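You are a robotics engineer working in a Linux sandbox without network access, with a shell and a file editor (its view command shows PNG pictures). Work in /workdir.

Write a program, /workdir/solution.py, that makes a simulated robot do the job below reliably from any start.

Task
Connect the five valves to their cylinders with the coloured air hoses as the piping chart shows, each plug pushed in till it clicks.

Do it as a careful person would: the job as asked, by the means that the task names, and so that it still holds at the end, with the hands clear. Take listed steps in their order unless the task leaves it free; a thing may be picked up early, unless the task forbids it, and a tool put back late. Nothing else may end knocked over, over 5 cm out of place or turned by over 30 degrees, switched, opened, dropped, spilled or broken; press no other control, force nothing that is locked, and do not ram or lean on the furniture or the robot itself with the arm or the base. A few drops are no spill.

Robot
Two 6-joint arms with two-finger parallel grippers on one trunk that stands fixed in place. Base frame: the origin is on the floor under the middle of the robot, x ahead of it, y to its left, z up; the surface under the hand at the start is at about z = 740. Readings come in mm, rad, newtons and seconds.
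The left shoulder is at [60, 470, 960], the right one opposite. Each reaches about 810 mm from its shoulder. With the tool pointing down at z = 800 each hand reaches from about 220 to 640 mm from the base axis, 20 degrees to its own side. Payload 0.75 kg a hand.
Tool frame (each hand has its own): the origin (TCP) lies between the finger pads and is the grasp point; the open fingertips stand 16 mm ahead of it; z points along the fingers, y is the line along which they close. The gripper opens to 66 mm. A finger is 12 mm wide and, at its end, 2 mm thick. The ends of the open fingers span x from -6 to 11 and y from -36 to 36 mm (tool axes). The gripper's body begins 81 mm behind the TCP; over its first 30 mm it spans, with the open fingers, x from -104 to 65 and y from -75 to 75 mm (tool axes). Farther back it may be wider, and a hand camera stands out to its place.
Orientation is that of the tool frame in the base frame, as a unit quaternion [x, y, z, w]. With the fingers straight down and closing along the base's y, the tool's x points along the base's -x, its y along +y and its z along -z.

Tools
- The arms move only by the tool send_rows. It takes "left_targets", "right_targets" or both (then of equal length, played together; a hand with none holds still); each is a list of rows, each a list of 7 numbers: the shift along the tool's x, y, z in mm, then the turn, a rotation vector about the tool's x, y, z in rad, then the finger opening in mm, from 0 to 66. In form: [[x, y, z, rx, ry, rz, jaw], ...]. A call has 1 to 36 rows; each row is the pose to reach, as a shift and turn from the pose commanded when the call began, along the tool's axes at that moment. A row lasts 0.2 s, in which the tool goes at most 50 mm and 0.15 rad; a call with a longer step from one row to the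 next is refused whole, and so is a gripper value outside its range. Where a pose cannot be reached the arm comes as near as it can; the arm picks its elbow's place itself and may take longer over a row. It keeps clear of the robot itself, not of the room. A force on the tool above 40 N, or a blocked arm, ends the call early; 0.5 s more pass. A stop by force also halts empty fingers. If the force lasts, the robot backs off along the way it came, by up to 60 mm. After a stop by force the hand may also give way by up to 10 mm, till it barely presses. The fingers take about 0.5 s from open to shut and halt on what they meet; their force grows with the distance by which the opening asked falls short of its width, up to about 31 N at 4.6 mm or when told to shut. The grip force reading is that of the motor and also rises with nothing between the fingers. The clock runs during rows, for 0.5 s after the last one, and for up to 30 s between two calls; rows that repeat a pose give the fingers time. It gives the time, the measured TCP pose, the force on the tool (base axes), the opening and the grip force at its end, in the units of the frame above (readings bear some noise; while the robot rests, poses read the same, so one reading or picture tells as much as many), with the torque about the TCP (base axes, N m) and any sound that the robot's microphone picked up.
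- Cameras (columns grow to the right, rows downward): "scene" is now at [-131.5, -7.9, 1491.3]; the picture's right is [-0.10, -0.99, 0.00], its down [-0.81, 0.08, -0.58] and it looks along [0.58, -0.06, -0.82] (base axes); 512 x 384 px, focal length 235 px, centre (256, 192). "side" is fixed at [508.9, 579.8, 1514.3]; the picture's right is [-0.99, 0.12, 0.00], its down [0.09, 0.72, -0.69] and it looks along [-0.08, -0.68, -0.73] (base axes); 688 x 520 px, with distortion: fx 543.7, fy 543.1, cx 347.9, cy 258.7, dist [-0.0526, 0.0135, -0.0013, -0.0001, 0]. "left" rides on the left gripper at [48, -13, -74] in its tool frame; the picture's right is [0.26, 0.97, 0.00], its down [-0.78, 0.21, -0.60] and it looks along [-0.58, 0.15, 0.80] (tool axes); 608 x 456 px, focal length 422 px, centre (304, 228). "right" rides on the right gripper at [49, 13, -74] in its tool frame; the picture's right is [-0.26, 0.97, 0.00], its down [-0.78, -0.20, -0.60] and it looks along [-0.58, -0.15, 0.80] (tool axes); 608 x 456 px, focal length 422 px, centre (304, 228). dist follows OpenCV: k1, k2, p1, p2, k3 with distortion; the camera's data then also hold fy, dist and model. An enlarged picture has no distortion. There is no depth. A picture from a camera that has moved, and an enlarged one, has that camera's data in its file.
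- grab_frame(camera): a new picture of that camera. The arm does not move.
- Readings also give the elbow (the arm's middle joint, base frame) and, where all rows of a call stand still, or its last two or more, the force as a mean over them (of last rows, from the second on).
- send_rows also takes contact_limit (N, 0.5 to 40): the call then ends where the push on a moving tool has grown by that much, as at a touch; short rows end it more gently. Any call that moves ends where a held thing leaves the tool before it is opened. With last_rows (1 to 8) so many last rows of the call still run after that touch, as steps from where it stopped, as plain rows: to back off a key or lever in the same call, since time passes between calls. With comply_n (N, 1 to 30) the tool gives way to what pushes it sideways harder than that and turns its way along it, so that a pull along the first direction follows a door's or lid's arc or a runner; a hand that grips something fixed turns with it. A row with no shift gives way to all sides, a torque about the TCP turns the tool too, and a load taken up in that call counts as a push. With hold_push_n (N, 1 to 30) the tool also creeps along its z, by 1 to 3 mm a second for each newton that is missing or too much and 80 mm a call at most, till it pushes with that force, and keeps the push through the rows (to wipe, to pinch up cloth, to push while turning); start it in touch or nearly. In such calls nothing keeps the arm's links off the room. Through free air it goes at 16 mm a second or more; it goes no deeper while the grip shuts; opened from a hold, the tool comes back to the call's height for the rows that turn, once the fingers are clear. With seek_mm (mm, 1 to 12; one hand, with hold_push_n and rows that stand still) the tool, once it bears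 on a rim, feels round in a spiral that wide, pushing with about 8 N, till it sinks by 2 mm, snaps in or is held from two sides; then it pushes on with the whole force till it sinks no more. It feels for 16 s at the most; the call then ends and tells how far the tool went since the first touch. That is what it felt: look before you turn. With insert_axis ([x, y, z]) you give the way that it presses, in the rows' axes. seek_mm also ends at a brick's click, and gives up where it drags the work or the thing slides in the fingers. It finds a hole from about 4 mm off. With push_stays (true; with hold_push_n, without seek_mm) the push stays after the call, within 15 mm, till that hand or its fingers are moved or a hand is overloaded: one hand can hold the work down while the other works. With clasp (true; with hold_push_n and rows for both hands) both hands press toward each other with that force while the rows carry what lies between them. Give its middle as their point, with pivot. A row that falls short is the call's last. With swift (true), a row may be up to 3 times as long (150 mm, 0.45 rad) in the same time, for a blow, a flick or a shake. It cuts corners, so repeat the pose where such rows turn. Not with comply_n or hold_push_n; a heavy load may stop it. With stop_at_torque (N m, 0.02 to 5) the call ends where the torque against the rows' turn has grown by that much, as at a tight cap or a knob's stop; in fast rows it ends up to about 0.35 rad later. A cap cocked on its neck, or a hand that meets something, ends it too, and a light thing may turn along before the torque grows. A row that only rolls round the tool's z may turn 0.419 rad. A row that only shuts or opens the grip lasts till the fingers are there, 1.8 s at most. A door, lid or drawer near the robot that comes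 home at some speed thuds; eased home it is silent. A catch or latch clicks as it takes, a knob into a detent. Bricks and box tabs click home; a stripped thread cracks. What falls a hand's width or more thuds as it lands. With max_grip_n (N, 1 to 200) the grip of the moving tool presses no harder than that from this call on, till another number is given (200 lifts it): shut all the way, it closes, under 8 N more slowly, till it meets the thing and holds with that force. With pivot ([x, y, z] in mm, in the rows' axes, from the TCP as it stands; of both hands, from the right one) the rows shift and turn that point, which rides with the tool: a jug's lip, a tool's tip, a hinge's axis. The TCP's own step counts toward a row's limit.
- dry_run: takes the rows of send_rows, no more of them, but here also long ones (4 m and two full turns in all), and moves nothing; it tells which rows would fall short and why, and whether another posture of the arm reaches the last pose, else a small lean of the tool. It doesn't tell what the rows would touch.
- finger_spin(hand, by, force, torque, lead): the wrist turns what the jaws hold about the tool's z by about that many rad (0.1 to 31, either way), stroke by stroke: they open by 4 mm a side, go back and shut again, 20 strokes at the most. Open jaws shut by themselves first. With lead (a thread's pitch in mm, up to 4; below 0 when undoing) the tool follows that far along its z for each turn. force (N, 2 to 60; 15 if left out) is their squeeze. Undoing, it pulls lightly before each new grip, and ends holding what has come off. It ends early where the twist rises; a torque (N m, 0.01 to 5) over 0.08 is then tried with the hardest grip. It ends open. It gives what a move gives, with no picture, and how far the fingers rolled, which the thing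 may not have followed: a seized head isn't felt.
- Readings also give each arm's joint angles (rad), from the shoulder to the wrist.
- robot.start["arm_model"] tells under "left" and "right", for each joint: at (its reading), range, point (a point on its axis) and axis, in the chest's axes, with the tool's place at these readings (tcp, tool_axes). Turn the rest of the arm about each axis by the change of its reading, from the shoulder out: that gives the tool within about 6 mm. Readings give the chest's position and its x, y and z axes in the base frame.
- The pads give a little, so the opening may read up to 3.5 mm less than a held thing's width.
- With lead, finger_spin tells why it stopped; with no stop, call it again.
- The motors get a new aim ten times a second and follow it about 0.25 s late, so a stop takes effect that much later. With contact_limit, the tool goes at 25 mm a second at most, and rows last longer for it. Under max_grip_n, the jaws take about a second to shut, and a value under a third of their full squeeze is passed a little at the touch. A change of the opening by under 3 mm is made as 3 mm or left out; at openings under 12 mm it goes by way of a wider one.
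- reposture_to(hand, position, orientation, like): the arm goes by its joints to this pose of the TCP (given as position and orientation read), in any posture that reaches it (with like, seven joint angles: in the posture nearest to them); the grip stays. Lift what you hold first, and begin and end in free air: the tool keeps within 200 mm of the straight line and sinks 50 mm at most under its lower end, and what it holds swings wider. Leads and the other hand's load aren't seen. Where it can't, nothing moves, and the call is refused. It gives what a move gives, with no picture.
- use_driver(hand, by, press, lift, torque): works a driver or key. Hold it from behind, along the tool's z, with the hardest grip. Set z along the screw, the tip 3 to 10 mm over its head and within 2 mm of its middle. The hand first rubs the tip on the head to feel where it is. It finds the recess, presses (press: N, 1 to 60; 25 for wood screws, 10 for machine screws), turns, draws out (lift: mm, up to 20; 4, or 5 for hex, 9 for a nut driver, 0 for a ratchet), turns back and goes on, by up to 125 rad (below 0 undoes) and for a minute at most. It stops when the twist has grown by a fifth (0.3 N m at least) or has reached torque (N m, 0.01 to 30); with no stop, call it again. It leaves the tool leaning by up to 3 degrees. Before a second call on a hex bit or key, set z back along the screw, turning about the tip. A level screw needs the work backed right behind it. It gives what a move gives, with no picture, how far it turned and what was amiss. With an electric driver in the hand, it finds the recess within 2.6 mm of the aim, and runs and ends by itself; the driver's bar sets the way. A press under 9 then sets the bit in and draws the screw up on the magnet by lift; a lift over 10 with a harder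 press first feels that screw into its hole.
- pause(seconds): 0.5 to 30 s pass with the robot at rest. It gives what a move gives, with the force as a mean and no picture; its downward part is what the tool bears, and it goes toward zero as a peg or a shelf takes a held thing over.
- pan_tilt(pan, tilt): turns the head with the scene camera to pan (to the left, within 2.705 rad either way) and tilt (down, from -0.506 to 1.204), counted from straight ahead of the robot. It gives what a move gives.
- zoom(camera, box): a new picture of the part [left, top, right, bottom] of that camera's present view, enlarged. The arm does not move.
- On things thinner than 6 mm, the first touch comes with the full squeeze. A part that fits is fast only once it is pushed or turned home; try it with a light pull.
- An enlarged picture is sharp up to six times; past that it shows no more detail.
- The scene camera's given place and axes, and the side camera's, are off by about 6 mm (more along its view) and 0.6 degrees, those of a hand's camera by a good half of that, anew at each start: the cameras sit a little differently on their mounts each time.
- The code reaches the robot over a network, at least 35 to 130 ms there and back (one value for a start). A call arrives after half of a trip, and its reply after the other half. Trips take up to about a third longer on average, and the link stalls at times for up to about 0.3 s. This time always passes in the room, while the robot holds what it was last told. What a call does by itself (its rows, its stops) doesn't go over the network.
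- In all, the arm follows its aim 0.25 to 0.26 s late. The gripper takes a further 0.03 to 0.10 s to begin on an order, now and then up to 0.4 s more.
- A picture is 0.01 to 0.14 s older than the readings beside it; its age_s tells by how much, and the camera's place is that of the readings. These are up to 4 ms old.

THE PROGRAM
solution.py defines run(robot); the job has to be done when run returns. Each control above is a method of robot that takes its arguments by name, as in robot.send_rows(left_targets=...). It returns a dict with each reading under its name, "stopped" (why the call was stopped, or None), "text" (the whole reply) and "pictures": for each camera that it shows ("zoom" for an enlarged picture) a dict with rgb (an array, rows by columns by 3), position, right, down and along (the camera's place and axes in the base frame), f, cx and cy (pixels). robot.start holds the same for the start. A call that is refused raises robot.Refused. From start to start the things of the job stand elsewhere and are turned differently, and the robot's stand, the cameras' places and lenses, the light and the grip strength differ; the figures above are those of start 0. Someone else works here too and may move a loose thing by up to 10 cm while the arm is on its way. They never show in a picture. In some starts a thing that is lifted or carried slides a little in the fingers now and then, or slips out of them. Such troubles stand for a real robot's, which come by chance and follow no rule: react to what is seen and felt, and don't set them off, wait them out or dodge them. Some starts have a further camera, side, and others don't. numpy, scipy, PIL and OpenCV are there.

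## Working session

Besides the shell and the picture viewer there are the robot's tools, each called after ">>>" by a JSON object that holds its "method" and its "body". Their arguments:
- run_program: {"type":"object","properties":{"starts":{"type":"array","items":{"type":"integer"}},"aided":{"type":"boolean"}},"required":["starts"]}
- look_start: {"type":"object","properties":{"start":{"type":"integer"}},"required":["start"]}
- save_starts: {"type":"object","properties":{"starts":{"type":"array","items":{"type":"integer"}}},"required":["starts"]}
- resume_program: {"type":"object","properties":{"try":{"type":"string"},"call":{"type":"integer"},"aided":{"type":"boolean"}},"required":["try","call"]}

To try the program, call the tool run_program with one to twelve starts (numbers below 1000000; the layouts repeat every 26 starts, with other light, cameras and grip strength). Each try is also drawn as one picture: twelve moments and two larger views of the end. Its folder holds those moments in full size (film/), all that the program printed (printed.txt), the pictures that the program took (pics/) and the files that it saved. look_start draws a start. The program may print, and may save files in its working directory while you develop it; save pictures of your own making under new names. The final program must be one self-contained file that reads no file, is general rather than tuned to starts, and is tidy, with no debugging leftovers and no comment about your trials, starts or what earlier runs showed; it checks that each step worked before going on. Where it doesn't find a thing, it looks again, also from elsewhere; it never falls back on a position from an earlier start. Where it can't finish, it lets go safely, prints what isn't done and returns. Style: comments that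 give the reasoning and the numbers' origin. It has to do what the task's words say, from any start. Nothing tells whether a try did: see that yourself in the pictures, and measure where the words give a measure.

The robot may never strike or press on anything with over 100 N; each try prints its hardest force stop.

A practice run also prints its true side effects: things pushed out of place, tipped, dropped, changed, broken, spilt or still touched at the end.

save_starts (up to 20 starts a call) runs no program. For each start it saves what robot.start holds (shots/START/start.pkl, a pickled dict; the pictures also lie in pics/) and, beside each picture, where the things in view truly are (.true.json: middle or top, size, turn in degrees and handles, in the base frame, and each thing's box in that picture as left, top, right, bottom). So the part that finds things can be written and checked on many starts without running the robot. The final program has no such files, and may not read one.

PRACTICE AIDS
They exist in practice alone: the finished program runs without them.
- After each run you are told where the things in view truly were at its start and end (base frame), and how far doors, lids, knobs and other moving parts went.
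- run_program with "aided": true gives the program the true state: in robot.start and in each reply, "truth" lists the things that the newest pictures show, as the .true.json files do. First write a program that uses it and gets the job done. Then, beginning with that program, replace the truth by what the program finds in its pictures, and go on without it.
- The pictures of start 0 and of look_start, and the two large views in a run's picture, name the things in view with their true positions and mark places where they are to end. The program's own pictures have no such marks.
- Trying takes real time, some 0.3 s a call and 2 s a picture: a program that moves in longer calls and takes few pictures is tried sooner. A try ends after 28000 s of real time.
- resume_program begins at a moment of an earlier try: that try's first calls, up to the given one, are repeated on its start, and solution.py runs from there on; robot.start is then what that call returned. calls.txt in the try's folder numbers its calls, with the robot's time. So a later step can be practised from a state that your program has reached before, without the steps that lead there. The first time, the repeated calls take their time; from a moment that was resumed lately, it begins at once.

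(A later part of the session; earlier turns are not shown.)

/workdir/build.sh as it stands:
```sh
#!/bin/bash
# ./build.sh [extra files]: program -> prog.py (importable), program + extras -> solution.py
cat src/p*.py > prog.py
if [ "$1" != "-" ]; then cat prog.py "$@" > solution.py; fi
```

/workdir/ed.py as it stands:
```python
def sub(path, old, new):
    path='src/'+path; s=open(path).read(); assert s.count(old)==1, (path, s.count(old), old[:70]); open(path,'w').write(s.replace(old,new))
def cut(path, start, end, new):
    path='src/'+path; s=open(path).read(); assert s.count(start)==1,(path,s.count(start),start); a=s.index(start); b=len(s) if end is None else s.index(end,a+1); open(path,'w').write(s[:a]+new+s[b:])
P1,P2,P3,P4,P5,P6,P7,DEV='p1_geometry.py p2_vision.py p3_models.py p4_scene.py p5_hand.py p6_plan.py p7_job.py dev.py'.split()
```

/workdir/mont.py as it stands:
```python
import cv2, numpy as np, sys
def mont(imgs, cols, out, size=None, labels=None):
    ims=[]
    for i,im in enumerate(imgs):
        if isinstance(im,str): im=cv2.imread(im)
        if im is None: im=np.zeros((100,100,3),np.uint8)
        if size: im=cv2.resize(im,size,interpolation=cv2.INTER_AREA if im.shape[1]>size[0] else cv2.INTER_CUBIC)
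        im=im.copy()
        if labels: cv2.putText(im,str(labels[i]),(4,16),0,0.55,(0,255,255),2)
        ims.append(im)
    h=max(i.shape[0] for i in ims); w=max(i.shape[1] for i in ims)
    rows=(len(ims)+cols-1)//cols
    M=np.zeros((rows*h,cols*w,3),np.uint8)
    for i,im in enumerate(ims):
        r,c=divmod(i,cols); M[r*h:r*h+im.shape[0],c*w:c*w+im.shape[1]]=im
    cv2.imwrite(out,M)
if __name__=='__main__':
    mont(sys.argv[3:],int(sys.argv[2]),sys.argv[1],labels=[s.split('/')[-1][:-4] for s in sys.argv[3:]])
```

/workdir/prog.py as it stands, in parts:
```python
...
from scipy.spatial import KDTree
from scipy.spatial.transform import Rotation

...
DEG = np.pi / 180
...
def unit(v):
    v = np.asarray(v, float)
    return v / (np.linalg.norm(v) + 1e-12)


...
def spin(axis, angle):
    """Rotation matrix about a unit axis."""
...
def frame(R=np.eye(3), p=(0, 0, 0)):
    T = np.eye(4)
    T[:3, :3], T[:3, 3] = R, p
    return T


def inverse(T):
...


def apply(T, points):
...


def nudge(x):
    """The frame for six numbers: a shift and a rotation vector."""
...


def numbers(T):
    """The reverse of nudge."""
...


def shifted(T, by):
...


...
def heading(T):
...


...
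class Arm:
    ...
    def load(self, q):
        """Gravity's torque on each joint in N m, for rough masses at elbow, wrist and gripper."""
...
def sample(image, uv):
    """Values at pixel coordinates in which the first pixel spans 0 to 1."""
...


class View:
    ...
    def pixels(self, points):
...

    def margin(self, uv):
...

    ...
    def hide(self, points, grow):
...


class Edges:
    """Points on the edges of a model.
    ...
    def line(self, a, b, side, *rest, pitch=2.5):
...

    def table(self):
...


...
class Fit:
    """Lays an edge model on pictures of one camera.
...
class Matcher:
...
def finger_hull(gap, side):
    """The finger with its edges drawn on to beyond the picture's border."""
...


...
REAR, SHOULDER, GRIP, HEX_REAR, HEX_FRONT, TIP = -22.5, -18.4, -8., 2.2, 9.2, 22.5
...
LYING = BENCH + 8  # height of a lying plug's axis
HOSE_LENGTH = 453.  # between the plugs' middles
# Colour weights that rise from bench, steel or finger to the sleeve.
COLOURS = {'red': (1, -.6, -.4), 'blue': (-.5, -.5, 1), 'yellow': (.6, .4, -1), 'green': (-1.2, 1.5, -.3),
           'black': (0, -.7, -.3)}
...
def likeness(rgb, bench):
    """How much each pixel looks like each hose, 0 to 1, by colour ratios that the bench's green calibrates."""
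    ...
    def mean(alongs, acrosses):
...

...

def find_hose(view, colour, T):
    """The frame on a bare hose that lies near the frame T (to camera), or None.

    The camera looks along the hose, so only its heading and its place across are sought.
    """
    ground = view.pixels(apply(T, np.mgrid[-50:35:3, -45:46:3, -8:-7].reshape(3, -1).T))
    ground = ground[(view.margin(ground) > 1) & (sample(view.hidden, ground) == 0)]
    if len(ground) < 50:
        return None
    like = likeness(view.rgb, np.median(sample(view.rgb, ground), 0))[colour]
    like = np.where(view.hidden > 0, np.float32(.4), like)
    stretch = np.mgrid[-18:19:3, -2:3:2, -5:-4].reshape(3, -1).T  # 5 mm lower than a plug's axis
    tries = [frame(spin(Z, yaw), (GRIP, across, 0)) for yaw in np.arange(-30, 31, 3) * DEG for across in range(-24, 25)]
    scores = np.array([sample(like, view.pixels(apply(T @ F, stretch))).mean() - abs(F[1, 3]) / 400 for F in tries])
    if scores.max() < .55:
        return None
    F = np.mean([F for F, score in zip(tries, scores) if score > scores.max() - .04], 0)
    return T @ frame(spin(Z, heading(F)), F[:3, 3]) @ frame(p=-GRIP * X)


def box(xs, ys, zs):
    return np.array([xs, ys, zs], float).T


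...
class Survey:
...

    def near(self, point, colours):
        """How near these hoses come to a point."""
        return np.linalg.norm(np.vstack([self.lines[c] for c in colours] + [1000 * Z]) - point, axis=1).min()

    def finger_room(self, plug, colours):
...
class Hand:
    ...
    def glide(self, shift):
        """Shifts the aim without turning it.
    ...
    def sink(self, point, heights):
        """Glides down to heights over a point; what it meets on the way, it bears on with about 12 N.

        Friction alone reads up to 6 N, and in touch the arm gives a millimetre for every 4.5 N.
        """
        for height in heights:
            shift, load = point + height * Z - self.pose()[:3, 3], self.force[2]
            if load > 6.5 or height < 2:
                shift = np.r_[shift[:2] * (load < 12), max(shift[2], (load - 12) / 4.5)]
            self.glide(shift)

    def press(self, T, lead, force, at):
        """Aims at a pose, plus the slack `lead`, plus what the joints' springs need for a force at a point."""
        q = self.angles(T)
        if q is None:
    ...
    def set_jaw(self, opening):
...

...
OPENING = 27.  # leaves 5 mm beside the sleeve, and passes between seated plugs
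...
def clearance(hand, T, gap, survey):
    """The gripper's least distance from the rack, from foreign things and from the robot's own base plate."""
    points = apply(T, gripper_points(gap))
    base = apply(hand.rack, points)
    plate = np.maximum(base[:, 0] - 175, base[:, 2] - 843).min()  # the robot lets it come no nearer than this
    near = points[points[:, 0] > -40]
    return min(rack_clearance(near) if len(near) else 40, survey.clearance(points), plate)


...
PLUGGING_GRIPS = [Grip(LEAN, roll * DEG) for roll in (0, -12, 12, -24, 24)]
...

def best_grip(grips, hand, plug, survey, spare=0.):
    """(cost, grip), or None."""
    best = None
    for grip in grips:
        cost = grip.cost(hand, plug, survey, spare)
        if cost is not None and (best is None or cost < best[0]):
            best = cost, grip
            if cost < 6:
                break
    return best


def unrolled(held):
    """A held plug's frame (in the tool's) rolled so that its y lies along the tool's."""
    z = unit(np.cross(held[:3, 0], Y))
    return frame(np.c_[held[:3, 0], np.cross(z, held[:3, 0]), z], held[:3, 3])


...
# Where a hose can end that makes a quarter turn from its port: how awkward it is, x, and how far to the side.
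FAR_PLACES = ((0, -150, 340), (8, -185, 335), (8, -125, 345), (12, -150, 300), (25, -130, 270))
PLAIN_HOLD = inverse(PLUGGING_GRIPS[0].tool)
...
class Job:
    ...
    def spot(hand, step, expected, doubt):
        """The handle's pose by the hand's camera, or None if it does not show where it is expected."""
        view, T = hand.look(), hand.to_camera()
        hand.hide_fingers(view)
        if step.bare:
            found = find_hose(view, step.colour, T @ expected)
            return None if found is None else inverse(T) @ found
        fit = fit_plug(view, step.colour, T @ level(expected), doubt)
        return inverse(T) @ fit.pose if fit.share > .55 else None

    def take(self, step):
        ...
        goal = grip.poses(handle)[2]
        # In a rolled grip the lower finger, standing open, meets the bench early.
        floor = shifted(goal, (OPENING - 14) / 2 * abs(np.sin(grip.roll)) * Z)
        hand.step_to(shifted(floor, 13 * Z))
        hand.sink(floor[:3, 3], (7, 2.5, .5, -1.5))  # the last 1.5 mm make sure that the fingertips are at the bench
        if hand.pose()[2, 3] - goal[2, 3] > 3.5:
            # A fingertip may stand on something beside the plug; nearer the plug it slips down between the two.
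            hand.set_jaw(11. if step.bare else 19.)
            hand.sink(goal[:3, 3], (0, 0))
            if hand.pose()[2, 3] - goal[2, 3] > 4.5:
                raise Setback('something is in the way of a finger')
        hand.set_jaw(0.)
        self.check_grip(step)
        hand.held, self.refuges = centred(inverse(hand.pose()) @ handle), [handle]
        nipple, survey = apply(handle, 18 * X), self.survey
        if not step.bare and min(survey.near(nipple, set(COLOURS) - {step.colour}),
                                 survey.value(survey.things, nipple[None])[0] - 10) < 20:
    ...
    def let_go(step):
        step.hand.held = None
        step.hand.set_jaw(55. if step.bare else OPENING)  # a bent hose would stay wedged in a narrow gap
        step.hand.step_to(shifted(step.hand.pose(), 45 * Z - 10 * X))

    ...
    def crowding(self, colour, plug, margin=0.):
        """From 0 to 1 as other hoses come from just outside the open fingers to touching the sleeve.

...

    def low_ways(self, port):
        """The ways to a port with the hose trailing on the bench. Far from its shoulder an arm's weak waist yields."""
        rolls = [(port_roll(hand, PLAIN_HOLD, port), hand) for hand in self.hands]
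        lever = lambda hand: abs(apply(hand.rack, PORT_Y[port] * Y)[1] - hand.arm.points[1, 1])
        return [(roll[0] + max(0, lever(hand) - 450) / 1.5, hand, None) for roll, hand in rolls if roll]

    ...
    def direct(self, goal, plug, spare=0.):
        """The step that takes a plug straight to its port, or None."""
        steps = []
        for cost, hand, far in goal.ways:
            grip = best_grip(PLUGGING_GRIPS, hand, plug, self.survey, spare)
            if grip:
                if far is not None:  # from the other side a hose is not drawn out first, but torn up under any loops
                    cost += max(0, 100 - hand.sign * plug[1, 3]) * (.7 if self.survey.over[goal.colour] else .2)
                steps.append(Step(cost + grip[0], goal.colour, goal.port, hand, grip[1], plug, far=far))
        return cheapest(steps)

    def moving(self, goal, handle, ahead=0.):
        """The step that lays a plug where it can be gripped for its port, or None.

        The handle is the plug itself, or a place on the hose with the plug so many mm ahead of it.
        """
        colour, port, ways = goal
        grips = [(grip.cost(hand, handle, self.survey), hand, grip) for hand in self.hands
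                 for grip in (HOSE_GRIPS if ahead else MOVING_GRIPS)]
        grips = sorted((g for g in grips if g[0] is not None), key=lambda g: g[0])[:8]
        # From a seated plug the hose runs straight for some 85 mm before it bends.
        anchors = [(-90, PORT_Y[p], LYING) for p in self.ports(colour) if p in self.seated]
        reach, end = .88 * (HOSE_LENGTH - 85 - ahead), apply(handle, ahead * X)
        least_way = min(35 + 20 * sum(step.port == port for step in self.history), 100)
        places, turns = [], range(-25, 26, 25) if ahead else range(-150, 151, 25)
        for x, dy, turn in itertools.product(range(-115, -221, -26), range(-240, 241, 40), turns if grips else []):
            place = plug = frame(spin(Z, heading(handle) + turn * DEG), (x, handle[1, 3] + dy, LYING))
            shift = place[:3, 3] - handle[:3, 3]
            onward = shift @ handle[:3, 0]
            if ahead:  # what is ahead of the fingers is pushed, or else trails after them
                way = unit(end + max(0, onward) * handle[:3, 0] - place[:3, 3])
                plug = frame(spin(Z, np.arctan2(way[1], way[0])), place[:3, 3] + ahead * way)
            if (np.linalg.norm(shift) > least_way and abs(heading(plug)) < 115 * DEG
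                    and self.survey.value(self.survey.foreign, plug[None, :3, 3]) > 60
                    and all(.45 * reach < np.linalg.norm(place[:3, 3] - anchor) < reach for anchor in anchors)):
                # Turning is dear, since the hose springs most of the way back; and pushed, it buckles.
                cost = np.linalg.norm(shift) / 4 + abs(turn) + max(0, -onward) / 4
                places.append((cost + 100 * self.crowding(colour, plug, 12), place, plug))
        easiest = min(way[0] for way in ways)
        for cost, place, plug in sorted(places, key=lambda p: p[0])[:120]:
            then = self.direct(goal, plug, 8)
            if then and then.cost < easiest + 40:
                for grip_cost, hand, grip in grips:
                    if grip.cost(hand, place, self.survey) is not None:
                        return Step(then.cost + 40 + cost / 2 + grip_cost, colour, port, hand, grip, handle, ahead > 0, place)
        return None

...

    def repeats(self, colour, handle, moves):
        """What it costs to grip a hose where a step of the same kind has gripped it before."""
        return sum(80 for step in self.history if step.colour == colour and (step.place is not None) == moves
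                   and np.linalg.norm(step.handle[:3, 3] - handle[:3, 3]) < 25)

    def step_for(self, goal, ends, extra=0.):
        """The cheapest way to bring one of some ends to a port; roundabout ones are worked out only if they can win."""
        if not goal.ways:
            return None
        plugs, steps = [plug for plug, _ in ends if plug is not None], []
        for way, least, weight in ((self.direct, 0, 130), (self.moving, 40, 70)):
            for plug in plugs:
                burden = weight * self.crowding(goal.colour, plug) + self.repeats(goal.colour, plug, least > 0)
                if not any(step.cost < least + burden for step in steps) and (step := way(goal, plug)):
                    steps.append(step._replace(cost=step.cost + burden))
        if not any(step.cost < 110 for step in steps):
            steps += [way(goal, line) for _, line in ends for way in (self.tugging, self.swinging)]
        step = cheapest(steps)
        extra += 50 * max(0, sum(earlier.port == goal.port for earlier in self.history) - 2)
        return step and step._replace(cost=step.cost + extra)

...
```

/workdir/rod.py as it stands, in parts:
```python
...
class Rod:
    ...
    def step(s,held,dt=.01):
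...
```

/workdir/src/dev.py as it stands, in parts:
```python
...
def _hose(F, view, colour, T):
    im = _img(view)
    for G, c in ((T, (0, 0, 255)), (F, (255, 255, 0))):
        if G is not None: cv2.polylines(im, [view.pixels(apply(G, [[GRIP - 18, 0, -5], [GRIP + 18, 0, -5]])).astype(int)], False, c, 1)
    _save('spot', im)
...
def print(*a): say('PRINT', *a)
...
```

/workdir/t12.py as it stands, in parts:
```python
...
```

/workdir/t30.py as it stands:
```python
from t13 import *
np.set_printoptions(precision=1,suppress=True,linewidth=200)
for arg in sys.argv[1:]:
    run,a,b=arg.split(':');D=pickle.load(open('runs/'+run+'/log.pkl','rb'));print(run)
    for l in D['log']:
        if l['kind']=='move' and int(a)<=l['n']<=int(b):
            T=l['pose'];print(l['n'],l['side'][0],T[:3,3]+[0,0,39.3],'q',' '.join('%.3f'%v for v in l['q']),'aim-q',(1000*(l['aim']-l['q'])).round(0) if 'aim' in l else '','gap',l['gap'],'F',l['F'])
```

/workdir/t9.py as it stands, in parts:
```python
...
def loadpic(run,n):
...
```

```bash
cd /workdir && cat > t38.py <<'E'
from t9 import *
import re
def hose_edges(eye, colour, R):
    edges, aside = Edges(), np.hypot(eye[1], eye[2])
    toward = eye * (0, 1, 1) / aside
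    for k in (-1, 1):
        out = R / aside * toward + k * np.cross(X, toward)
        edges.line(R * out - 14 * X, R * out + 14 * X, -out, COLOURS[colour], .15, .08, pitch=1.)
    return edges.table()
def bare(run):
    D=pickle.load(open(run+'/log.pkl','rb'));isbare=False;out=[]
    for l in open(run+'/dev.txt'):
        n=re.match(r'\[(\d+)',l)
        if 'TAKE' in l: isbare='BARE' in l;side,colour=l.split('TAKE ')[1].split()[:2];cur=[];out.append([cur,None]) if isbare else 0
        m=re.search(r'spot \[([^\]]*)\] yaw (-?\d+)',l)
        if m and isbare:
            n=int(n[1]);mv=[x for x in D['log'] if x['kind']=='move' and x['n']<n][-1];v,_=loadpic(run,n)
            mount=[h for h in D['hands'] if h['side']==side][0]['mount']
            for s in (-1,1): v.hide(apply(mount,finger_hull(mv['gap'],s)),4)
            cur.append((n,v,colour,mount@inverse(mv['pose']),frame(spin(Z,int(m[2])*DEG),list(map(float,m[1].split())))))
        m=re.search(r'took gap ([\d.]+)|shut to (\d+)',l)
        if m and isbare: out[-1][1]=m[1] or m[2]
    return out
if __name__=='__main__':
  for run in sorted(r for p in sys.argv[1:] for r in glob.glob('runs/%s_*'%p)):
    for cur,gap in bare(run):
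        s=''
        for n,v,colour,C,F in cur[:3]:
            T=C@F@frame(p=(GRIP,0,-5));eye=inverse(T)[:3,3];up=np.array([0,eye[1]/eye[2],1])
            pose=lambda x:T@nudge([*(x[0]*Y+x[1]*up),0,x[2],x[3]])
            f=Fit([v],lambda e:hose_edges(e,colour,3.),pose,np.diag(np.array([2,15,3*DEG,5*DEG])**2),[5,4,3,2,2])
            s+=' | %d h %5.1f sd %.1f sh %.2f'%(n,f.x[1],np.sqrt(f.cov[1,1]),f.share)
        if cur: print(run[5:],colour,gap,s)
E
./build.sh - ; python3 t38.py 026 027 028 030 | cut -c1-150
```

```text
026_start10 red 4.3  | 358 h  -1.9 sd 2.5 sh 1.00 | 360 h   0.9 sd 1.7 sh 1.00
026_start10 blue 4.8  | 468 h  -2.3 sd 2.3 sh 1.00 | 470 h  -1.7 sd 1.7 sh 1.00
026_start11 red 4.9  | 234 h  -5.7 sd 2.3 sh 1.00 | 236 h  -4.5 sd 1.6 sh 1.00
026_start11 yellow 4.2  | 351 h  -6.3 sd 2.4 sh 1.00 | 353 h  -0.2 sd 1.4 sh 1.00
026_start11 yellow 4.2  | 369 h   2.4 sd 2.3 sh 1.00 | 371 h   4.9 sd 1.5 sh 1.00
026_start11 black 4.6  | 585 h  -7.0 sd 2.4 sh 1.00 | 587 h  -4.3 sd 1.6 sh 1.00
026_start5 red 5.0  | 240 h  -3.7 sd 2.7 sh 0.95 | 242 h  -2.1 sd 1.7 sh 0.91
026_start6 red 4.2  | 571 h  -1.4 sd 2.6 sh 1.00 | 573 h   1.1 sd 1.7 sh 1.00
026_start9 black 4.5  | 315 h -10.2 sd 2.7 sh 1.00 | 317 h  -6.2 sd 1.8 sh 1.00
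027_start1 yellow 3.9  | 122 h   1.3 sd 2.2 sh 1.00 | 124 h   4.6 sd 1.6 sh 0.96
027_start1 red None  | 272 h  10.0 sd 2.7 sh 0.86 | 274 h   9.3 sd 2.0 sh 0.84
027_start1 red 3.9  | 289 h  10.4 sd 2.6 sh 0.95 | 291 h  10.5 sd 1.9 sh 0.89
027_start13 yellow None  | 145 h  15.2 sd 2.2 sh 0.95 | 147 h  18.7 sd 1.4 sh 1.00
027_start13 yellow 1  | 161 h  23.1 sd 2.5 sh 0.80 | 163 h   5.0 sd 2.3 sh 0.82
027_start13 yellow 2  | 177 h  17.7 sd 2.1 sh 0.98 | 179 h  19.5 sd 1.4 sh 0.98
027_start13 yellow 4.0  | 193 h   5.1 sd 2.4 sh 0.98 | 195 h   8.5 sd 1.6 sh 0.91
027_start13 red 4.0  | 323 h   8.7 sd 2.9 sh 0.93 | 325 h   9.5 sd 1.9 sh 0.86
027_start16 red 2.2  | 143 h  19.2 sd 2.4 sh 1.00 | 145 h  17.7 sd 1.7 sh 0.96
027_start16 red 1  | 165 h  23.3 sd 2.5 sh 1.00 | 167 h  25.5 sd 1.5 sh 0.96 | 169 h  24.5 sd 1.5 sh 0.91
027_start16 red 1  | 183 h  25.3 sd 2.5 sh 1.00 | 185 h  23.9 sd 1.6 sh 1.00
027_start16 red 0  | 199 h  27.8 sd 2.2 sh 0.77 | 201 h  22.9 sd 3.1 sh 0.78 | 203 h  28.3 sd 1.4 sh 0.71
027_start16 green 2.2  | 285 h  17.9 sd 3.3 sh 0.43 | 287 h  18.8 sd 2.1 sh 0.52
027_start16 green 0  | 420 h  21.8 sd 3.0 sh 1.00 | 422 h  28.3 sd 1.7 sh 0.88 | 424 h   0.3 sd 14.8 sh 0.50
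027_start19 yellow 2  | 139 h  15.6 sd 2.0 sh 1.00 | 141 h  18.0 sd 1.3 sh 1.00
027_start19 yellow 2  | 155 h  16.5 sd 2.0 sh 1.00 | 157 h  19.2 sd 1.3 sh 1.00
027_start19 yellow 2  | 171 h  17.1 sd 1.9 sh 1.00 | 173 h  19.5 sd 1.3 sh 1.00
027_start19 yellow 4.3  | 187 h   1.4 sd 2.4 sh 1.00 | 189 h   2.6 sd 1.7 sh 1.00
027_start19 green 4.0  | 336 h  -8.8 sd 4.4 sh 0.50 | 338 h   3.7 sd 1.8 sh 0.84
027_start21 yellow 4.4  | 102 h   3.6 sd 2.4 sh 1.00 | 104 h   4.2 sd 1.7 sh 0.96
027_start21 green 2.9  | 251 h   5.4 sd 4.3 sh 0.45 | 253 h   4.6 sd 4.6 sh 0.50 | 255 h   3.0 sd 3.4 sh 0.45
027_start24 yellow 2.9  | 141 h   8.5 sd 2.2 sh 1.00 | 143 h  11.4 sd 1.5 sh 1.00
027_start24 green 3.6  | 275 h -16.3 sd 5.8 sh 0.25 | 277 h  -3.8 sd 2.9 sh 0.34
028_start14 black 4.2  | 255 h  -3.0 sd 2.7 sh 0.98 | 257 h   2.5 sd 1.8 sh 0.89
028_start14 blue 4.5  | 453 h  -4.5 sd 2.7 sh 1.00 | 455 h  -4.0 sd 1.8 sh 1.00
028_start22 yellow 4.5  | 473 h  -3.8 sd 3.0 sh 0.77 | 475 h  -1.0 sd 2.0 sh 0.80
028_start23 yellow None  | 200 h  -4.0 sd 2.9 sh 0.59 | 202 h  -2.6 sd 2.1 sh 0.66
028_start23 yellow 5.0  | 521 h  -6.1 sd 2.7 sh 0.86 | 523 h  -3.0 sd 1.7 sh 0.89
030_start29 yellow 4.4  | 550 h   1.8 sd 2.2 sh 1.00 | 552 h   3.7 sd 1.6 sh 1.00
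030_start30 yellow 4.3  | 395 h   0.0 sd 2.4 sh 1.00 | 397 h   2.4 sd 1.7 sh 1.00
030_start31 blue 4.9  | 242 h  -3.3 sd 2.4 sh 0.96 | 244 h  -1.3 sd 1.6 sh 1.00
030_start31 green 4.1  | 378 h  -9.3 sd 2.7 sh 1.00 | 380 h  -4.3 sd 1.8 sh 1.00
030_start35 black 4.2  | 236 h  -8.3 sd 3.0 sh 0.91 | 238 h  -5.5 sd 2.0 sh 0.89
030_start35 black 3.7  | 259 h  -3.0 sd 2.9 sh 0.88 | 261 h   1.8 sd 2.1 sh 0.86
030_start38 yellow 4.6  | 436 h  -2.7 sd 2.3 sh 1.00 | 438 h  -0.3 sd 1.7 sh 1.00
030_start38 blue 4.2  | 795 h   1.6 sd 2.4 sh 0.98 | 797 h   4.0 sd 1.6 sh 0.96
030_start38 blue 1.5  | 816 h  19.8 sd 1.9 sh 1.00 | 818 h  20.0 sd 1.3 sh 1.00
030_start48 black 1.5  | 101 h  13.6 sd 2.4 sh 0.91 | 103 h  19.0 sd 1.7 sh 0.79
030_start48 black None  | 125 h  16.6 sd 5.8 sh 0.67 | 127 h   7.9 sd 2.7 sh 1.00 | 129 h   9.7 sd 2.6 sh 0.97
030_start48 black 0  | 148 h  33.6 sd 2.1 sh 0.91 | 150 h   7.5 sd 2.2 sh 0.74 | 152 h  10.9 sd 2.8 sh 0.83
030_start48 black None  | 305 h  18.8 sd 3.3 sh 0.54 | 307 h  24.7 sd 2.4 sh 0.43
030_start48 black 1  | 719 h  20.4 sd 2.7 sh 0.84 | 721 h  19.7 sd 2.4 sh 0.59
030_start48 black 1  | 736 h  21.4 sd 2.5 sh 0.89 | 738 h  24.6 sd 1.8 sh 0.88
030_start48 black 1.0  | 753 h  29.7 sd 2.1 sh 0.98 | 755 h  34.4 sd 1.3 sh 0.98
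030_start48 black 1.3  | 777 h  17.7 sd 2.9 sh 0.64 | 779 h  22.1 sd 2.1 sh 0.61
030_start49 yellow 4.6  | 44 h  -3.2 sd 2.4 sh 0.84 | 46 h  -1.3 sd 1.6 sh 0.89
030_start49 yellow 4.2  | 65 h   1.6 sd 2.7 sh 1.00 | 67 h   3.5 sd 1.9 sh 1.00
030_start49 red 4.6  | 274 h   0.1 sd 4.2 sh 0.57 | 276 h   0.6 sd 2.9 sh 0.55
030_start49 red 4.6  | 298 h  -6.0 sd 2.6 sh 1.00 | 300 h  -3.0 sd 1.8 sh 1.00
030_start51 black 4.5  | 415 h -13.9 sd 3.5 sh 0.82 | 417 h -10.6 sd 2.4 sh 0.79
```

```bash
cd /workdir && cp -r src old/src_030 && cat > e.py <<'E'
from ed import *
cut(P3,'def find_hose(','def box(','''def hose_edges(eye, colour):
    """Outline of a short piece of hose along X, as seen from a point."""
    edges, toward = Edges(), unit(eye * (0, 1, 1))
    for k in (-1, 1):
        out = HOSE_RADIUS / (eye @ toward) * toward + k * np.cross(X, toward)
        edges.line(HOSE_RADIUS * out - 14 * X, HOSE_RADIUS * out + 14 * X, -out, COLOURS[colour], .15, .08, pitch=1)
    return edges.table()


def find_hose(view, colour, T):
    """The frame on the axis of a bare hose that passes near the frame T (to camera), or None.

    The camera looks along the hose, so its heading and its place across are sought first.
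    How wide it shows there tells its height to some 4 mm, for it may arch far above the bench.
    """
    ground = view.pixels(apply(T, np.mgrid[-42:43:3, -45:46:3, -3:-2].reshape(3, -1).T))
    ground = ground[(view.margin(ground) > 1) & (sample(view.hidden, ground) == 0)]
    if len(ground) < 50:
        return None
    like = likeness(view.rgb, np.median(sample(view.rgb, ground), 0))[colour]
    like = np.where(view.hidden > 0, np.float32(.4), like)
    stretch = np.mgrid[-18:19:3, -2:3:2, 0:1].reshape(3, -1).T
    tries = [frame(spin(Z, yaw), across * Y) for yaw in np.arange(-30, 31, 3) * DEG for across in range(-24, 25)]
    scores = np.array([sample(like, view.pixels(apply(T @ F, stretch))).mean() - abs(F[1, 3]) / 400 for F in tries])
    if scores.max() < .55:
        return None
    F = np.mean([F for F, score in zip(tries, scores) if score > scores.max() - .04], 0)
    T = T @ frame(spin(Z, heading(F)), F[:3, 3])
    _, aside, above = inverse(T)[:3, 3]
    pose = lambda x: T @ nudge([0, x[0] + x[1] * aside / above, x[1], 0, 0, x[2]])
    fit = Fit([view], lambda eye: hose_edges(eye, colour), pose, np.diag([2, 15, 5 * DEG]) ** 2, [5, 4, 3, 2, 2])
    return fit.pose if fit.share > .4 else T


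''')
sub(P3,"HOSE_LENGTH = 453.  # between the plugs' middles","HOSE_LENGTH, HOSE_RADIUS = 453., 3.  # the length is that between the plugs' middles")
sub(P7,"""            found = find_hose(view, step.colour, T @ expected)
            return None if found is None else inverse(T) @ found
""","""            found = find_hose(view, step.colour, T @ expected @ frame(p=(GRIP, 0, -5)))
            if found is None:
                return None
            # It is gripped as if it were a plug's sleeve, but no lower than the bench allows.
            found = inverse(T) @ found @ frame(p=(-GRIP, 0, -2))
            return shifted(found, max(0, LYING - found[2, 3]) * Z)
""")
sub(P5,"""            self.glide(shift)

    def press""","""            self.glide(shift)
        if self.force[2] > 6.5:  # fingertips that are pressed on the bench would jam as they close
            self.glide(self.force[2] / 4.5 * Z)

    def press""")
sub(P7,"hand.sink(goal[:3, 3], (0, 0))","hand.sink(goal[:3, 3], (0, 0, 0))")
sub(P6,"base[:, 0] - 175,","base[:, 0] - 178,")
sub(P6,"FAR_PLACES = ((0, -150, 340), (8, -185, 335), (8, -125, 345), (12, -150, 300), (25, -130, 270))",
"FAR_PLACES = ((0, -150, 340), (8, -125, 345), (12, -150, 300), (20, -175, 335), (25, -130, 270))")
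sub(P7,"step.hand.set_jaw(55. if step.bare else OPENING)  # a bent hose would stay wedged in a narrow gap",
"step.hand.set_jaw(OPENING + 9 * step.bare + 19 * bool(step.via))  # a bent hose would wedge in a narrow gap")
cut(P6,'def best_grip(','def unrolled(','''def best_grip(grips, hand, plug, survey, spare=0., tried=()):
    """(cost, grip), or None. Grips that were tried in vain give way to others."""
    best = None
    for grip in grips:
        cost = grip.cost(hand, plug, survey, spare)
        if cost is not None:
            best = min(best or (np.inf, None), (cost + 30 * tried.count(grip), grip), key=lambda choice: choice[0])
            if best[0] < 6:
                break
    return best


''')
sub(P7,"""        steps = []
        for cost, hand, far in goal.ways:
            grip = best_grip(PLUGGING_GRIPS, hand, plug, self.survey, spare)
""","""        steps, tried = [], [step.grip for step in self.earlier(goal.colour, plug)]
        for cost, hand, far in goal.ways:
            grip = best_grip(PLUGGING_GRIPS, hand, plug, self.survey, spare, tried)
""")
sub(P7,"""        grips = sorted((g for g in grips if g[0] is not None), key=lambda g: g[0])[:8]
""","""        tried = [step.grip for step in self.earlier(colour, handle)]
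        grips = [(cost + 30 * tried.count(grip), hand, grip) for cost, hand, grip in grips if cost is not None]
        grips = sorted(grips, key=lambda choice: choice[0])[:8]
""")
sub(P7,"""                places.append((cost + 100 * self.crowding(colour, plug, 12), place, plug))
""","""                cost += 100 * self.crowding(colour, plug, 12) + 600 * self.snags(colour, handle, place)
                places.append((cost, place, plug))
""")
sub(P7,"""    def low_ways(self, port):""","""    def snags(self, colour, handle, place):
        \"\"\"Whether the fingers, carrying a hose from its handle to a place, would drag a connected one along.\"\"\"
        first, last = (apply(T, GRIP * X) for T in (handle, place))
        fixed = {self.colours[port] for port in self.seated} - {colour}
        above = {c for c in fixed if colour not in self.survey.over[c]}
        way = np.linspace(first, last, 12)
        way = way[np.linalg.norm(way - first, axis=1) > 20]
        return self.survey.near(last, fixed) < 26 or self.survey.near(way, above) < 20

    def low_ways(self, port):""")
cut(P7,'    def repeats(','    def step_for(','''    def earlier(self, colour, handle):
        """The steps that have gripped a hose near a place before."""
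        return [step for step in self.history
                if step.colour == colour and np.linalg.norm(step.handle[:3, 3] - handle[:3, 3]) < 25]

    def repeats(self, colour, handle, moves):
        """What it costs to grip a hose where a step of the same kind has gripped it before."""
        return sum(80 for step in self.earlier(colour, handle) if (step.place is not None) == moves)

''')
sub(P4,'''    def near(self, point, colours):
        """How near these hoses come to a point."""
        return np.linalg.norm(np.vstack([self.lines[c] for c in colours] + [1000 * Z]) - point, axis=1).min()
''','''    def near(self, points, colours):
        """How near these hoses come to a point, or to any of several."""
        return cdist(np.vstack([self.lines[c] for c in colours] + [1000 * Z]), np.atleast_2d(points)).min(initial=1000)
''')
sub(P1,"from scipy.spatial.transform","from scipy.spatial.distance import cdist\nfrom scipy.spatial.transform")
sub(DEV,"apply(G, [[GRIP - 18, 0, -5], [GRIP + 18, 0, -5]])","apply(G, [[-18, 0, 0], [18, 0, 0]])")
E
python3 e.py && ./build.sh - && cat > t39.py <<'E'
from t38 import *
for run in sorted(r for p in sys.argv[1:] for r in glob.glob('runs/%s*'%p)):
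    for cur,gap in bare(run):
        s=''
        for n,v,colour,C,F in cur[:3]:
            G=find_hose(v,colour,C@F@frame(p=(GRIP,0,-5)))
            if G is None: s+=' | none';continue
            d=numbers(inverse(F@frame(p=(GRIP,0,-5)))@inverse(C)@G);s+=' | %d y %4.1f h %4.1f yaw %3.0f'%(n,d[1],d[2],d[5]/DEG)
        if cur: print(run[5:],colour,gap,s)
E
python3 t39.py 027_start16 027_start21 027_start24 030_start4 030_start5| cut -c1-150; for a in "030_start31 353 376" "030_start29" "030_start51 358 377 396 413"; do python3 t13.py runs/$a | grep -v "^      "; done
```

```text
027_start16 red 2.2  | 143 y -2.1 h 19.2 yaw   0 | 145 y -3.2 h 17.6 yaw   1
027_start16 red 1  | 165 y -2.5 h 23.3 yaw   0 | 167 y -5.2 h 25.2 yaw  -0 | 169 y -3.0 h 24.5 yaw  -2
027_start16 red 1  | 183 y -2.1 h 25.3 yaw  -1 | 185 y -4.6 h 23.8 yaw  -0
027_start16 red 0  | 199 y -8.2 h 27.8 yaw  -2 | 201 y -1.5 h 21.9 yaw  -2 | 203 y -0.9 h  0.4 yaw  -2
027_start16 green 2.2  | 285 y  5.1 h 18.0 yaw   1 | 287 y  1.6 h 16.4 yaw   1
027_start16 green 0  | 420 y -1.8 h 21.9 yaw  -3 | 422 y  6.2 h 28.4 yaw   1 | 424 y  0.3 h  0.5 yaw   1
027_start21 yellow 4.4  | 102 y  0.1 h  3.6 yaw   1 | 104 y  0.9 h  4.2 yaw   0
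027_start21 green 2.9  | 251 y  7.1 h 11.4 yaw   4 | 253 y  0.7 h 10.2 yaw  -4 | 255 y  0.4 h  0.2 yaw  -1
027_start24 yellow 2.9  | 141 y  0.9 h  8.5 yaw  -2 | 143 y  1.4 h 11.4 yaw  -3
027_start24 green 3.6  | 275 y  0.0 h  0.0 yaw  -0 | 277 y  0.2 h  0.0 yaw  -1
030_start48 black 1.5  | 101 y -1.3 h 13.5 yaw   1 | 103 y -2.7 h 19.0 yaw   4
030_start48 black None  | 125 y -0.7 h -0.0 yaw   3 | 127 y -0.9 h  7.7 yaw  -0 | 129 y  0.8 h  9.7 yaw   3
030_start48 black 0  | 148 y -2.9 h 33.6 yaw   4 | 150 y -1.8 h  7.5 yaw   2 | 152 y -0.6 h 11.0 yaw  -2
030_start48 black None  | 305 y -1.6 h 19.2 yaw   4 | 307 y -3.0 h 25.2 yaw   3
030_start48 black 1  | 719 y -2.6 h 20.4 yaw   6 | 721 y -1.9 h 17.5 yaw   3
030_start48 black 1  | 736 y -3.2 h 22.1 yaw   7 | 738 y -3.4 h 25.7 yaw   7
030_start48 black 1.0  | 753 y -2.9 h 29.7 yaw   1 | 755 y  1.4 h -0.1 yaw  -2
030_start48 black 1.3  | 777 y -1.3 h 17.8 yaw   2 | 779 y -3.5 h 22.0 yaw   2
030_start49 yellow 4.6  | 44 y -0.6 h -3.2 yaw   2 | 46 y -0.2 h -1.3 yaw   2
030_start49 yellow 4.2  | 65 y  0.4 h  1.6 yaw  -1 | 67 y -0.7 h  3.5 yaw  -1
030_start49 red 4.6  | 274 y  0.6 h  0.2 yaw  -1 | 276 y  0.7 h  0.6 yaw   1
030_start49 red 4.6  | 298 y  0.2 h -6.0 yaw   1 | 300 y  0.0 h -3.0 yaw   1
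030_start51 black 4.5  | 415 y -1.9 h -13.7 yaw   1 | 417 y -1.9 h -10.9 yaw   4
353 green VALVE E right cost 314 [-131.  -51.] -86 lean 0 roll 0  BARE -> [-115. -131.] -111 9.5s
376 yellow VALVE C left cost 438 [-146.  277.] 99 lean 40 roll -12   far [-150.  340.] 7.0s
7 red VALVE A left cost 164 [-117.  281.] 91 lean 40 roll -12   far [-130.  354.] 3.0s
31 red VALVE A left cost 164 [-117.  281.] 91 lean 40 roll -12   far [-130.  354.] 3.1s
84 red LANE 1 left cost -179 [-205.  406.] 81 lean 40 roll 12    2.5s
127 yellow VALVE C left cost 62 [-35. 309.] 85 lean 20 roll 0 back  -> [-115.  309.] 85 2.4s
148 yellow VALVE C left cost 106 [-122.  316.] 117 lean 0 roll 0   -> [-115.  356.] 92 4.0s
169 black VALVE D right cost 154 [ -91. -267.] -77 lean 40 roll 0   far [-125. -387.] 3.6s
218 black LIFT right cost -188 [-135. -382.] -64 lean 40 roll 0    3.4s
278 green VALVE E right cost 89 [-144. -296.] -103 lean 40 roll 0   far [-150. -424.] 3.4s
327 green LANE 4 right cost -194 [-165. -417.] -73 lean 40 roll 0    7.0s
350 green LANE 4 right cost -194 [-168. -417.] -74 lean 40 roll 0    7.0s
371 green LANE 4 right cost -194 [-128. -390.] -62 lean 40 roll 0    6.6s
438 blue VALVE B right cost 230 [-202. -352.] -76 lean 40 roll 0   far [-150. -298.] 6.0s
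507 blue LANE 3 right cost -200 [-179. -293.] -77 lean 40 roll 0    5.5s
548 yellow VALVE C left cost 378 [-149.  248.] 93 lean 20 roll 0   -> [-141.  288.] 93 5.6s
571 yellow VALVE C left cost 259 [-146.  332.] 93 lean 40 roll 0   far [-150.  340.] 2.6s
643 yellow LANE 2 left cost -200 [-168.  339.] 76 lean 40 roll 0    0.0s
686 None 0.0s
358 black VALVE D right cost 345 [-255. -159.] -99 lean 20 roll 0   -> [-193. -239.] -99 1.3s
377 black VALVE D right cost 344 [-255. -159.] -99 lean 20 roll 0   -> [-193. -239.] -99 2.5s
396 black VALVE D right cost 345 [-255. -159.] -100 lean 20 roll 0   -> [-193. -239.] -100 1.4s
413 black VALVE D right cost 346 [-255. -159.] -99 lean 20 roll 0   -> [-193. -239.] -99 1.6s
```

```bash
cd /workdir && cat src/x2.py; cat build.sh; sed -n 92,99p runs/030_start48/calls.txt; echo "
def RESUME(job): job.clicked.add(5)" > src/x3.py; ./build.sh src/dev.py && cat src/x3.py >> solution.py; python3 -c "import solution"
```

```text
# practice only: push each tail over the front edge once, to try the recovery
_next = Job.next_step; _done = set()
def _sabotage(job):
    for colour in COLOURS:
        empty = job.empty_ports(colour)
        if len(empty) == 1 and colour not in _done and job.survey.plugs[colour]:
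            _done.add(colour); anchor, = set(job.ports(colour)) - set(empty); side = np.sign(anchor - empty[0])
            plug = job.survey.plugs[colour][0]
            place = frame(spin(Z, side * 125 * DEG), (-272, PORT_Y[anchor] + side * (130 + 25 * len(_done)), LYING))
            for hand in job.hands:
                for grip in MOVING_GRIPS:
                    if grip.cost(hand, plug, job.survey) is not None and grip.cost(hand, place, job.survey) is not None:
                        say('SABOTAGE'); return Step(0, colour, anchor, hand, grip, plug, False, place)
    return _next(job)
Job.next_step = _sabotage
MOST_STEPS = 14
#!/bin/bash
# ./build.sh [extra files]: program -> prog.py (importable), program + extras -> solution.py
cat src/p*.py > prog.py
if [ "$1" != "-" ]; then cat prog.py "$@" > solution.py; fi
92 157.8 s send_rows
93 159.2 s send_rows
94 160.4 s send_rows
95 161.9 s send_rows
96 165.9 s send_rows
97 166.0 s zoom
98 166.1 s zoom
99 166.3 s zoom
```

>>> {"method": "resume_program", "body": {"try": "030_start48", "call": 96}}

```text
start 48: the program ran to its end; ended at 1382 s after 827 calls; force stops 1, the hardest at 40 N; side effects: none; picture: runs/031_start48/film.png
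truly, at the start (base frame, mm): red air hose middle [364.0, -206.0, 745.0]; red hose plug middle [360.0, 21.0, 748.0], turned -180.0 degrees; red hose plug middle [369.0, -432.0, 748.0], turned -180.0 degrees; blue air hose middle [267.0, -37.0, 745.0]; blue hose plug middle [279.0, 189.0, 748.0], turned -3.0 degrees; blue hose plug middle [254.0, -263.0, 748.0], turned 176.0 degrees; yellow air hose middle [414.0, -135.0, 746.0]; yellow hose plug middle [466.0, 85.0, 748.0], turned -28.0 degrees; yellow hose plug middle [383.0, -359.0, 747.0], turned 174.0 degrees; black air hose middle [284.0, -99.0, 745.0]; black hose plug middle [290.0, 127.0, 748.0], turned 178.0 degrees; black hose plug middle [277.0, -326.0, 748.0], turned 178.0 degrees; green air hose middle [428.0, 33.0, 745.0]; green hose plug middle [406.0, 258.0, 748.0], turned 7.0 degrees; green hose plug middle [449.0, -192.0, 748.0], turned 177.0 degrees; piping chart middle [712.0, -194.0, 940.0], turned -86.0 degrees
truly, at the end (base frame, mm): red air hose middle [367.0, 84.0, 762.0]; red hose plug middle [481.0, 155.0, 780.0], turned 92.0 degrees; blue air hose middle [372.0, -147.0, 766.0]; blue hose plug middle [481.0, -245.0, 780.0], turned 88.0 degrees; blue hose plug middle [481.0, -38.0, 780.0], turned 93.0 degrees; yellow air hose middle [373.0, -23.0, 764.0]; yellow hose plug middle [481.0, -80.0, 780.0], turned -103.0 degrees; yellow hose plug middle [480.0, 85.0, 780.0], turned 93.0 degrees; black air hose middle [378.0, -240.0, 765.0]; black hose plug middle [481.0, -374.0, 780.0], turned 87.0 degrees; black hose plug middle [479.0, -122.0, 780.0], turned 99.0 degrees; green air hose middle [370.0, -247.0, 772.0]; green hose plug middle [481.0, -310.0, 780.0], turned -88.0 degrees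; green hose plug middle [481.0, -164.0, 780.0], turned 89.0 degrees; red tape gun middle [408.0, 377.0, 769.0], turned 5.0 degrees; brown carton right bottom flap middle [297.0, 580.0, 744.0], turned to -0.0 degrees (shut 90.0, open 0.0)
truly, parts that move: brown carton right bottom flap turns from 90 (shut) to 0 (open) degrees: -0 at the start, -0 to -0 on the way, -0 at the end
seated 10 steps 18 cpu 125 real 1510
```

```bash
cd /workdir && ./sum.sh runs/031_start48; grep -A8 BARE runs/031_start48/dev.txt | grep -E "spot|took|PRINT" | cut -c1-130; ./build.sh src/dev.py
```

```text
== runs/031_start48
37 R black LIFT [-205 -61] -169 l0 r0 back BARE cr 0.00 c10 LAY [-145 -137] -102 SWING
61 R black LIFT [-206 -103] -150 l0 r0 back BARE cr 0.00 c4 LAY [-153 -145] -102 SWING
85 R black LIFT [-239 -364] -102 l40 r-12 cr 0.00 c-182 PLUG x x OK
160 R green E [-41 -112] -87 l0 r18 cr 0.00 c120 LAY [-115 -152] -87 
183 L red A [-131 97] 101 l0 r0 cr 0.00 c212 LAY [-167 257] 101 
204 R green E [-107 -37] -129 l0 r0 back BARE cr 0.00 c165 !something is in the way of a finger
226 R green E [-156 -95] -125 l0 r0 back cr 1.00 c64 LAY [-193 -175] -100  STOP !stopped in row 12 (right hand): the force on  LAY [-157 -98] -126 
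249 R blue B [-233 -184] -94 l40 r-12 cr 0.00 c242 PLUG far [-150 -298] x x x OK
334 R blue L3 [-181 -297] -77 l40 r0 cr 0.00 c-200 PLUG x OK
377 L yellow C [-50 185] 79 l20 r-18 cr 0.46 c296 LAY [-115 225] 79 
403 L yellow C [-116 228] 87 l40 r-12 cr 0.00 c317 PLUG far [-150 340] x x x OK
492 L yellow L2 [-177 339] 80 l40 r0 cr 0.00 c-200 PLUG x x x OK
569 L red A [-169 260] 101 l40 r0 cr 0.00 c375 PLUG far [-130 354] x OK
623 L red L1 [-202 405] 81 l40 r0 cr 0.00 c-182 PLUG x OK
666 R green E [-155 58] -99 l0 r0 BARE cr 0.00 c656 LAY [-167 -61] -99 
688 R green E [-92 -181] -48 l20 r0 cr 1.00 c257 !something is in the way of a finger
710 R green E [-112 -195] -68 l40 r0 cr 0.00 c172 PLUG far [-150 -424] x x OK
778 R green L4 [-260 -403] -108 l40 r-24 cr 0.00 c-172 PLUG x OK
[39 232s]  spot [-206.   -56.9  -24.5] yaw -166 pitch 0.0 moved [-0.9  4.5  6.8]
[41 233s]  spot [-205.9  -57.2  -21.4] yaw -166 pitch 0.0 moved [ 0.1 -0.3  3. ]
[48 241s]  took gap 2.8 held [3.8 0.  7.1] lean -179.5 skew 0.0
[63 274s]  spot [-214.   -90.3   -7.8] yaw -146 pitch 0.0 moved [-7.8 12.9 23.5]
[65 275s]  spot [-213.8  -90.7   -6.2] yaw -148 pitch 0.0 moved [ 0.3 -0.4  1.6]
[72 283s]  took gap 3.6 held [3.3 0.  7.5] lean -179.6 skew -0.0
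[87 316s]  spot [-241.2 -366.7  -35.1] yaw -103 pitch 2.0 moved [-1.5 -1.9 -3.8]
[206 488s]  spot [-106.5  -38.8  -31.3] yaw -127 pitch -0.0 moved [ 1.3 -1.  -0. ]
[208 490s]  spot [-106.5  -38.8  -31.3] yaw -127 pitch 0.0 moved [-0. -0.  0.]
[219 502s] PRINT Setback with the green hose for VALVE E: something is in the way of a finger
[228 516s]  spot [-158.   -97.8  -31. ] yaw -126 pitch -1.6 moved [-1.1 -1.9  0.3]
[230 518s]  spot [-157.7  -98.1  -30.9] yaw -126 pitch -1.0 moved [ 0.4 -0.3  0.1]
[668 1152s]  spot [-157.5   58.7  -31.3] yaw -98 pitch -0.0 moved [-2.1  0.3  0. ]
[670 1154s]  spot [-156.4   58.6  -31.3] yaw -99 pitch -0.0 moved [ 1.1 -0.1  0. ]
[677 1162s]  took gap 4.1 held [3.6 0.  7.5] lean 0.5 skew 0.0
[690 1186s]  spot [ -95.3 -179.   -31.7] yaw -48 pitch -1.4 moved [-2.6  2.9 -0.4]
```

```bash
cd /workdir && python3 mont.py v/a.png 3 runs/031_start48/d0{160,183,204,226,249,377,666,688,710}_survey.jpg; awk -F'[][ ]' '$2>=226 && $2<=249' runs/031_start48/dev.txt | grep -v "     tip" | cut -c1-220;  python3 t30.py 031_start48:236:243
```

```text
[226 509s] TAKE right green VALVE E [-156.9  -95.9  -31.3] yaw -125 pitch 0.0 lean 0 roll 0 back  crowd 1.00 cost 64
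[228 516s]     search share 0.74 x [2.2 0.2 0.3] [-39.4   1.6  -0.7]
[228 516s]  spot [-158.   -97.8  -31. ] yaw -126 pitch -1.6 moved [-1.1 -1.9  0.3]
[230 518s]     search share 0.76 x [-0.   0.4  0.1] [21.4 -0.5  0.1]
[230 518s]  spot [-157.7  -98.1  -30.9] yaw -126 pitch -1.0 moved [ 0.4 -0.3  0.1]
[237 526s]  took gap 13.3 held [4.7 0.  7.8] lean -179.1 skew -0.0
[237 526s] LAY [-193.  -175.9  -31.3] yaw -100 pitch 0.0 
[238 529s] STOPPED stopped in row 12 (right hand): the force on the tool passed its limit at 40 N (the readings are from after the stop); the commanded pose is now the measured one
[238 529s] PRINT Setback with the green hose for VALVE E: stopped in row 12 (right hand): the force on the tool passed its limit at 40 N (the readings are from after the stop); the commanded pose is now the measured one
[239 530s] LAY [-157.7  -98.1  -30.9] yaw -126 pitch -1.0 
[240 533s]   carried [-167.2 -105.4   -4.5] err [-8.7 -6.1 -4.1] F [1.1 1.2 3.1]
[249 542s] TAKE right blue VALVE B [-233.  -184.2  -31.3] yaw -94 pitch 0.0 lean 40 roll -12   crowd 0.00 cost 242
031_start48
236 r [-149.9  -88.4   16.5] q 0.820 0.545 1.896 0.014 0.649 -0.169 aim-q [ 4. -8. -2. -0.  3. -1.] gap 13.3 F [3.2, 3.3, 8.3]
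237 r [-150.3  -89.4   57.2] q 0.821 0.448 1.886 0.009 0.764 -0.166 aim-q [  1. -37. -11.   5.   4.  -4.] gap 13.3 F [-0.4, 0.1, -6.8]
239 r [-163.7 -146.2  108.9] q 0.745 0.168 2.124 -0.002 0.723 -0.656 aim-q [ -1. -13.  -6.   2.  -1.   0.] gap 13.3 F [8.2, 6.9, -6.5]
240 r [-159.8  -95.    42.4] q 0.826 0.473 1.909 0.017 0.749 -0.180 aim-q [ -2.  -4. -24.  -3.  -8.  11.] gap 13.2 F [1.1, 1.2, 3.1]
241 r [-157.2  -92.7   24.8] q 0.825 0.523 1.897 0.017 0.710 -0.171 aim-q [ -5. -11. -21.  -8. -16.   2.] gap 13.2 F [-5.2, -6.2, 3.0]
242 r [-150.8  -86.9   22.4] q 0.823 0.544 1.867 0.016 0.710 -0.171 aim-q [ -4. -10. -12.  -1.   6.  -3.] gap 13.2 F [-6.2, -6.0, 2.4]
243 r [-149.6  -87.7   20.2] q 0.820 0.550 1.865 0.016 0.707 -0.173 aim-q [ -4. -12.  -3.  -1.  -3.  -4.] gap 13.2 F [-4.2, -3.5, 3.2]
```

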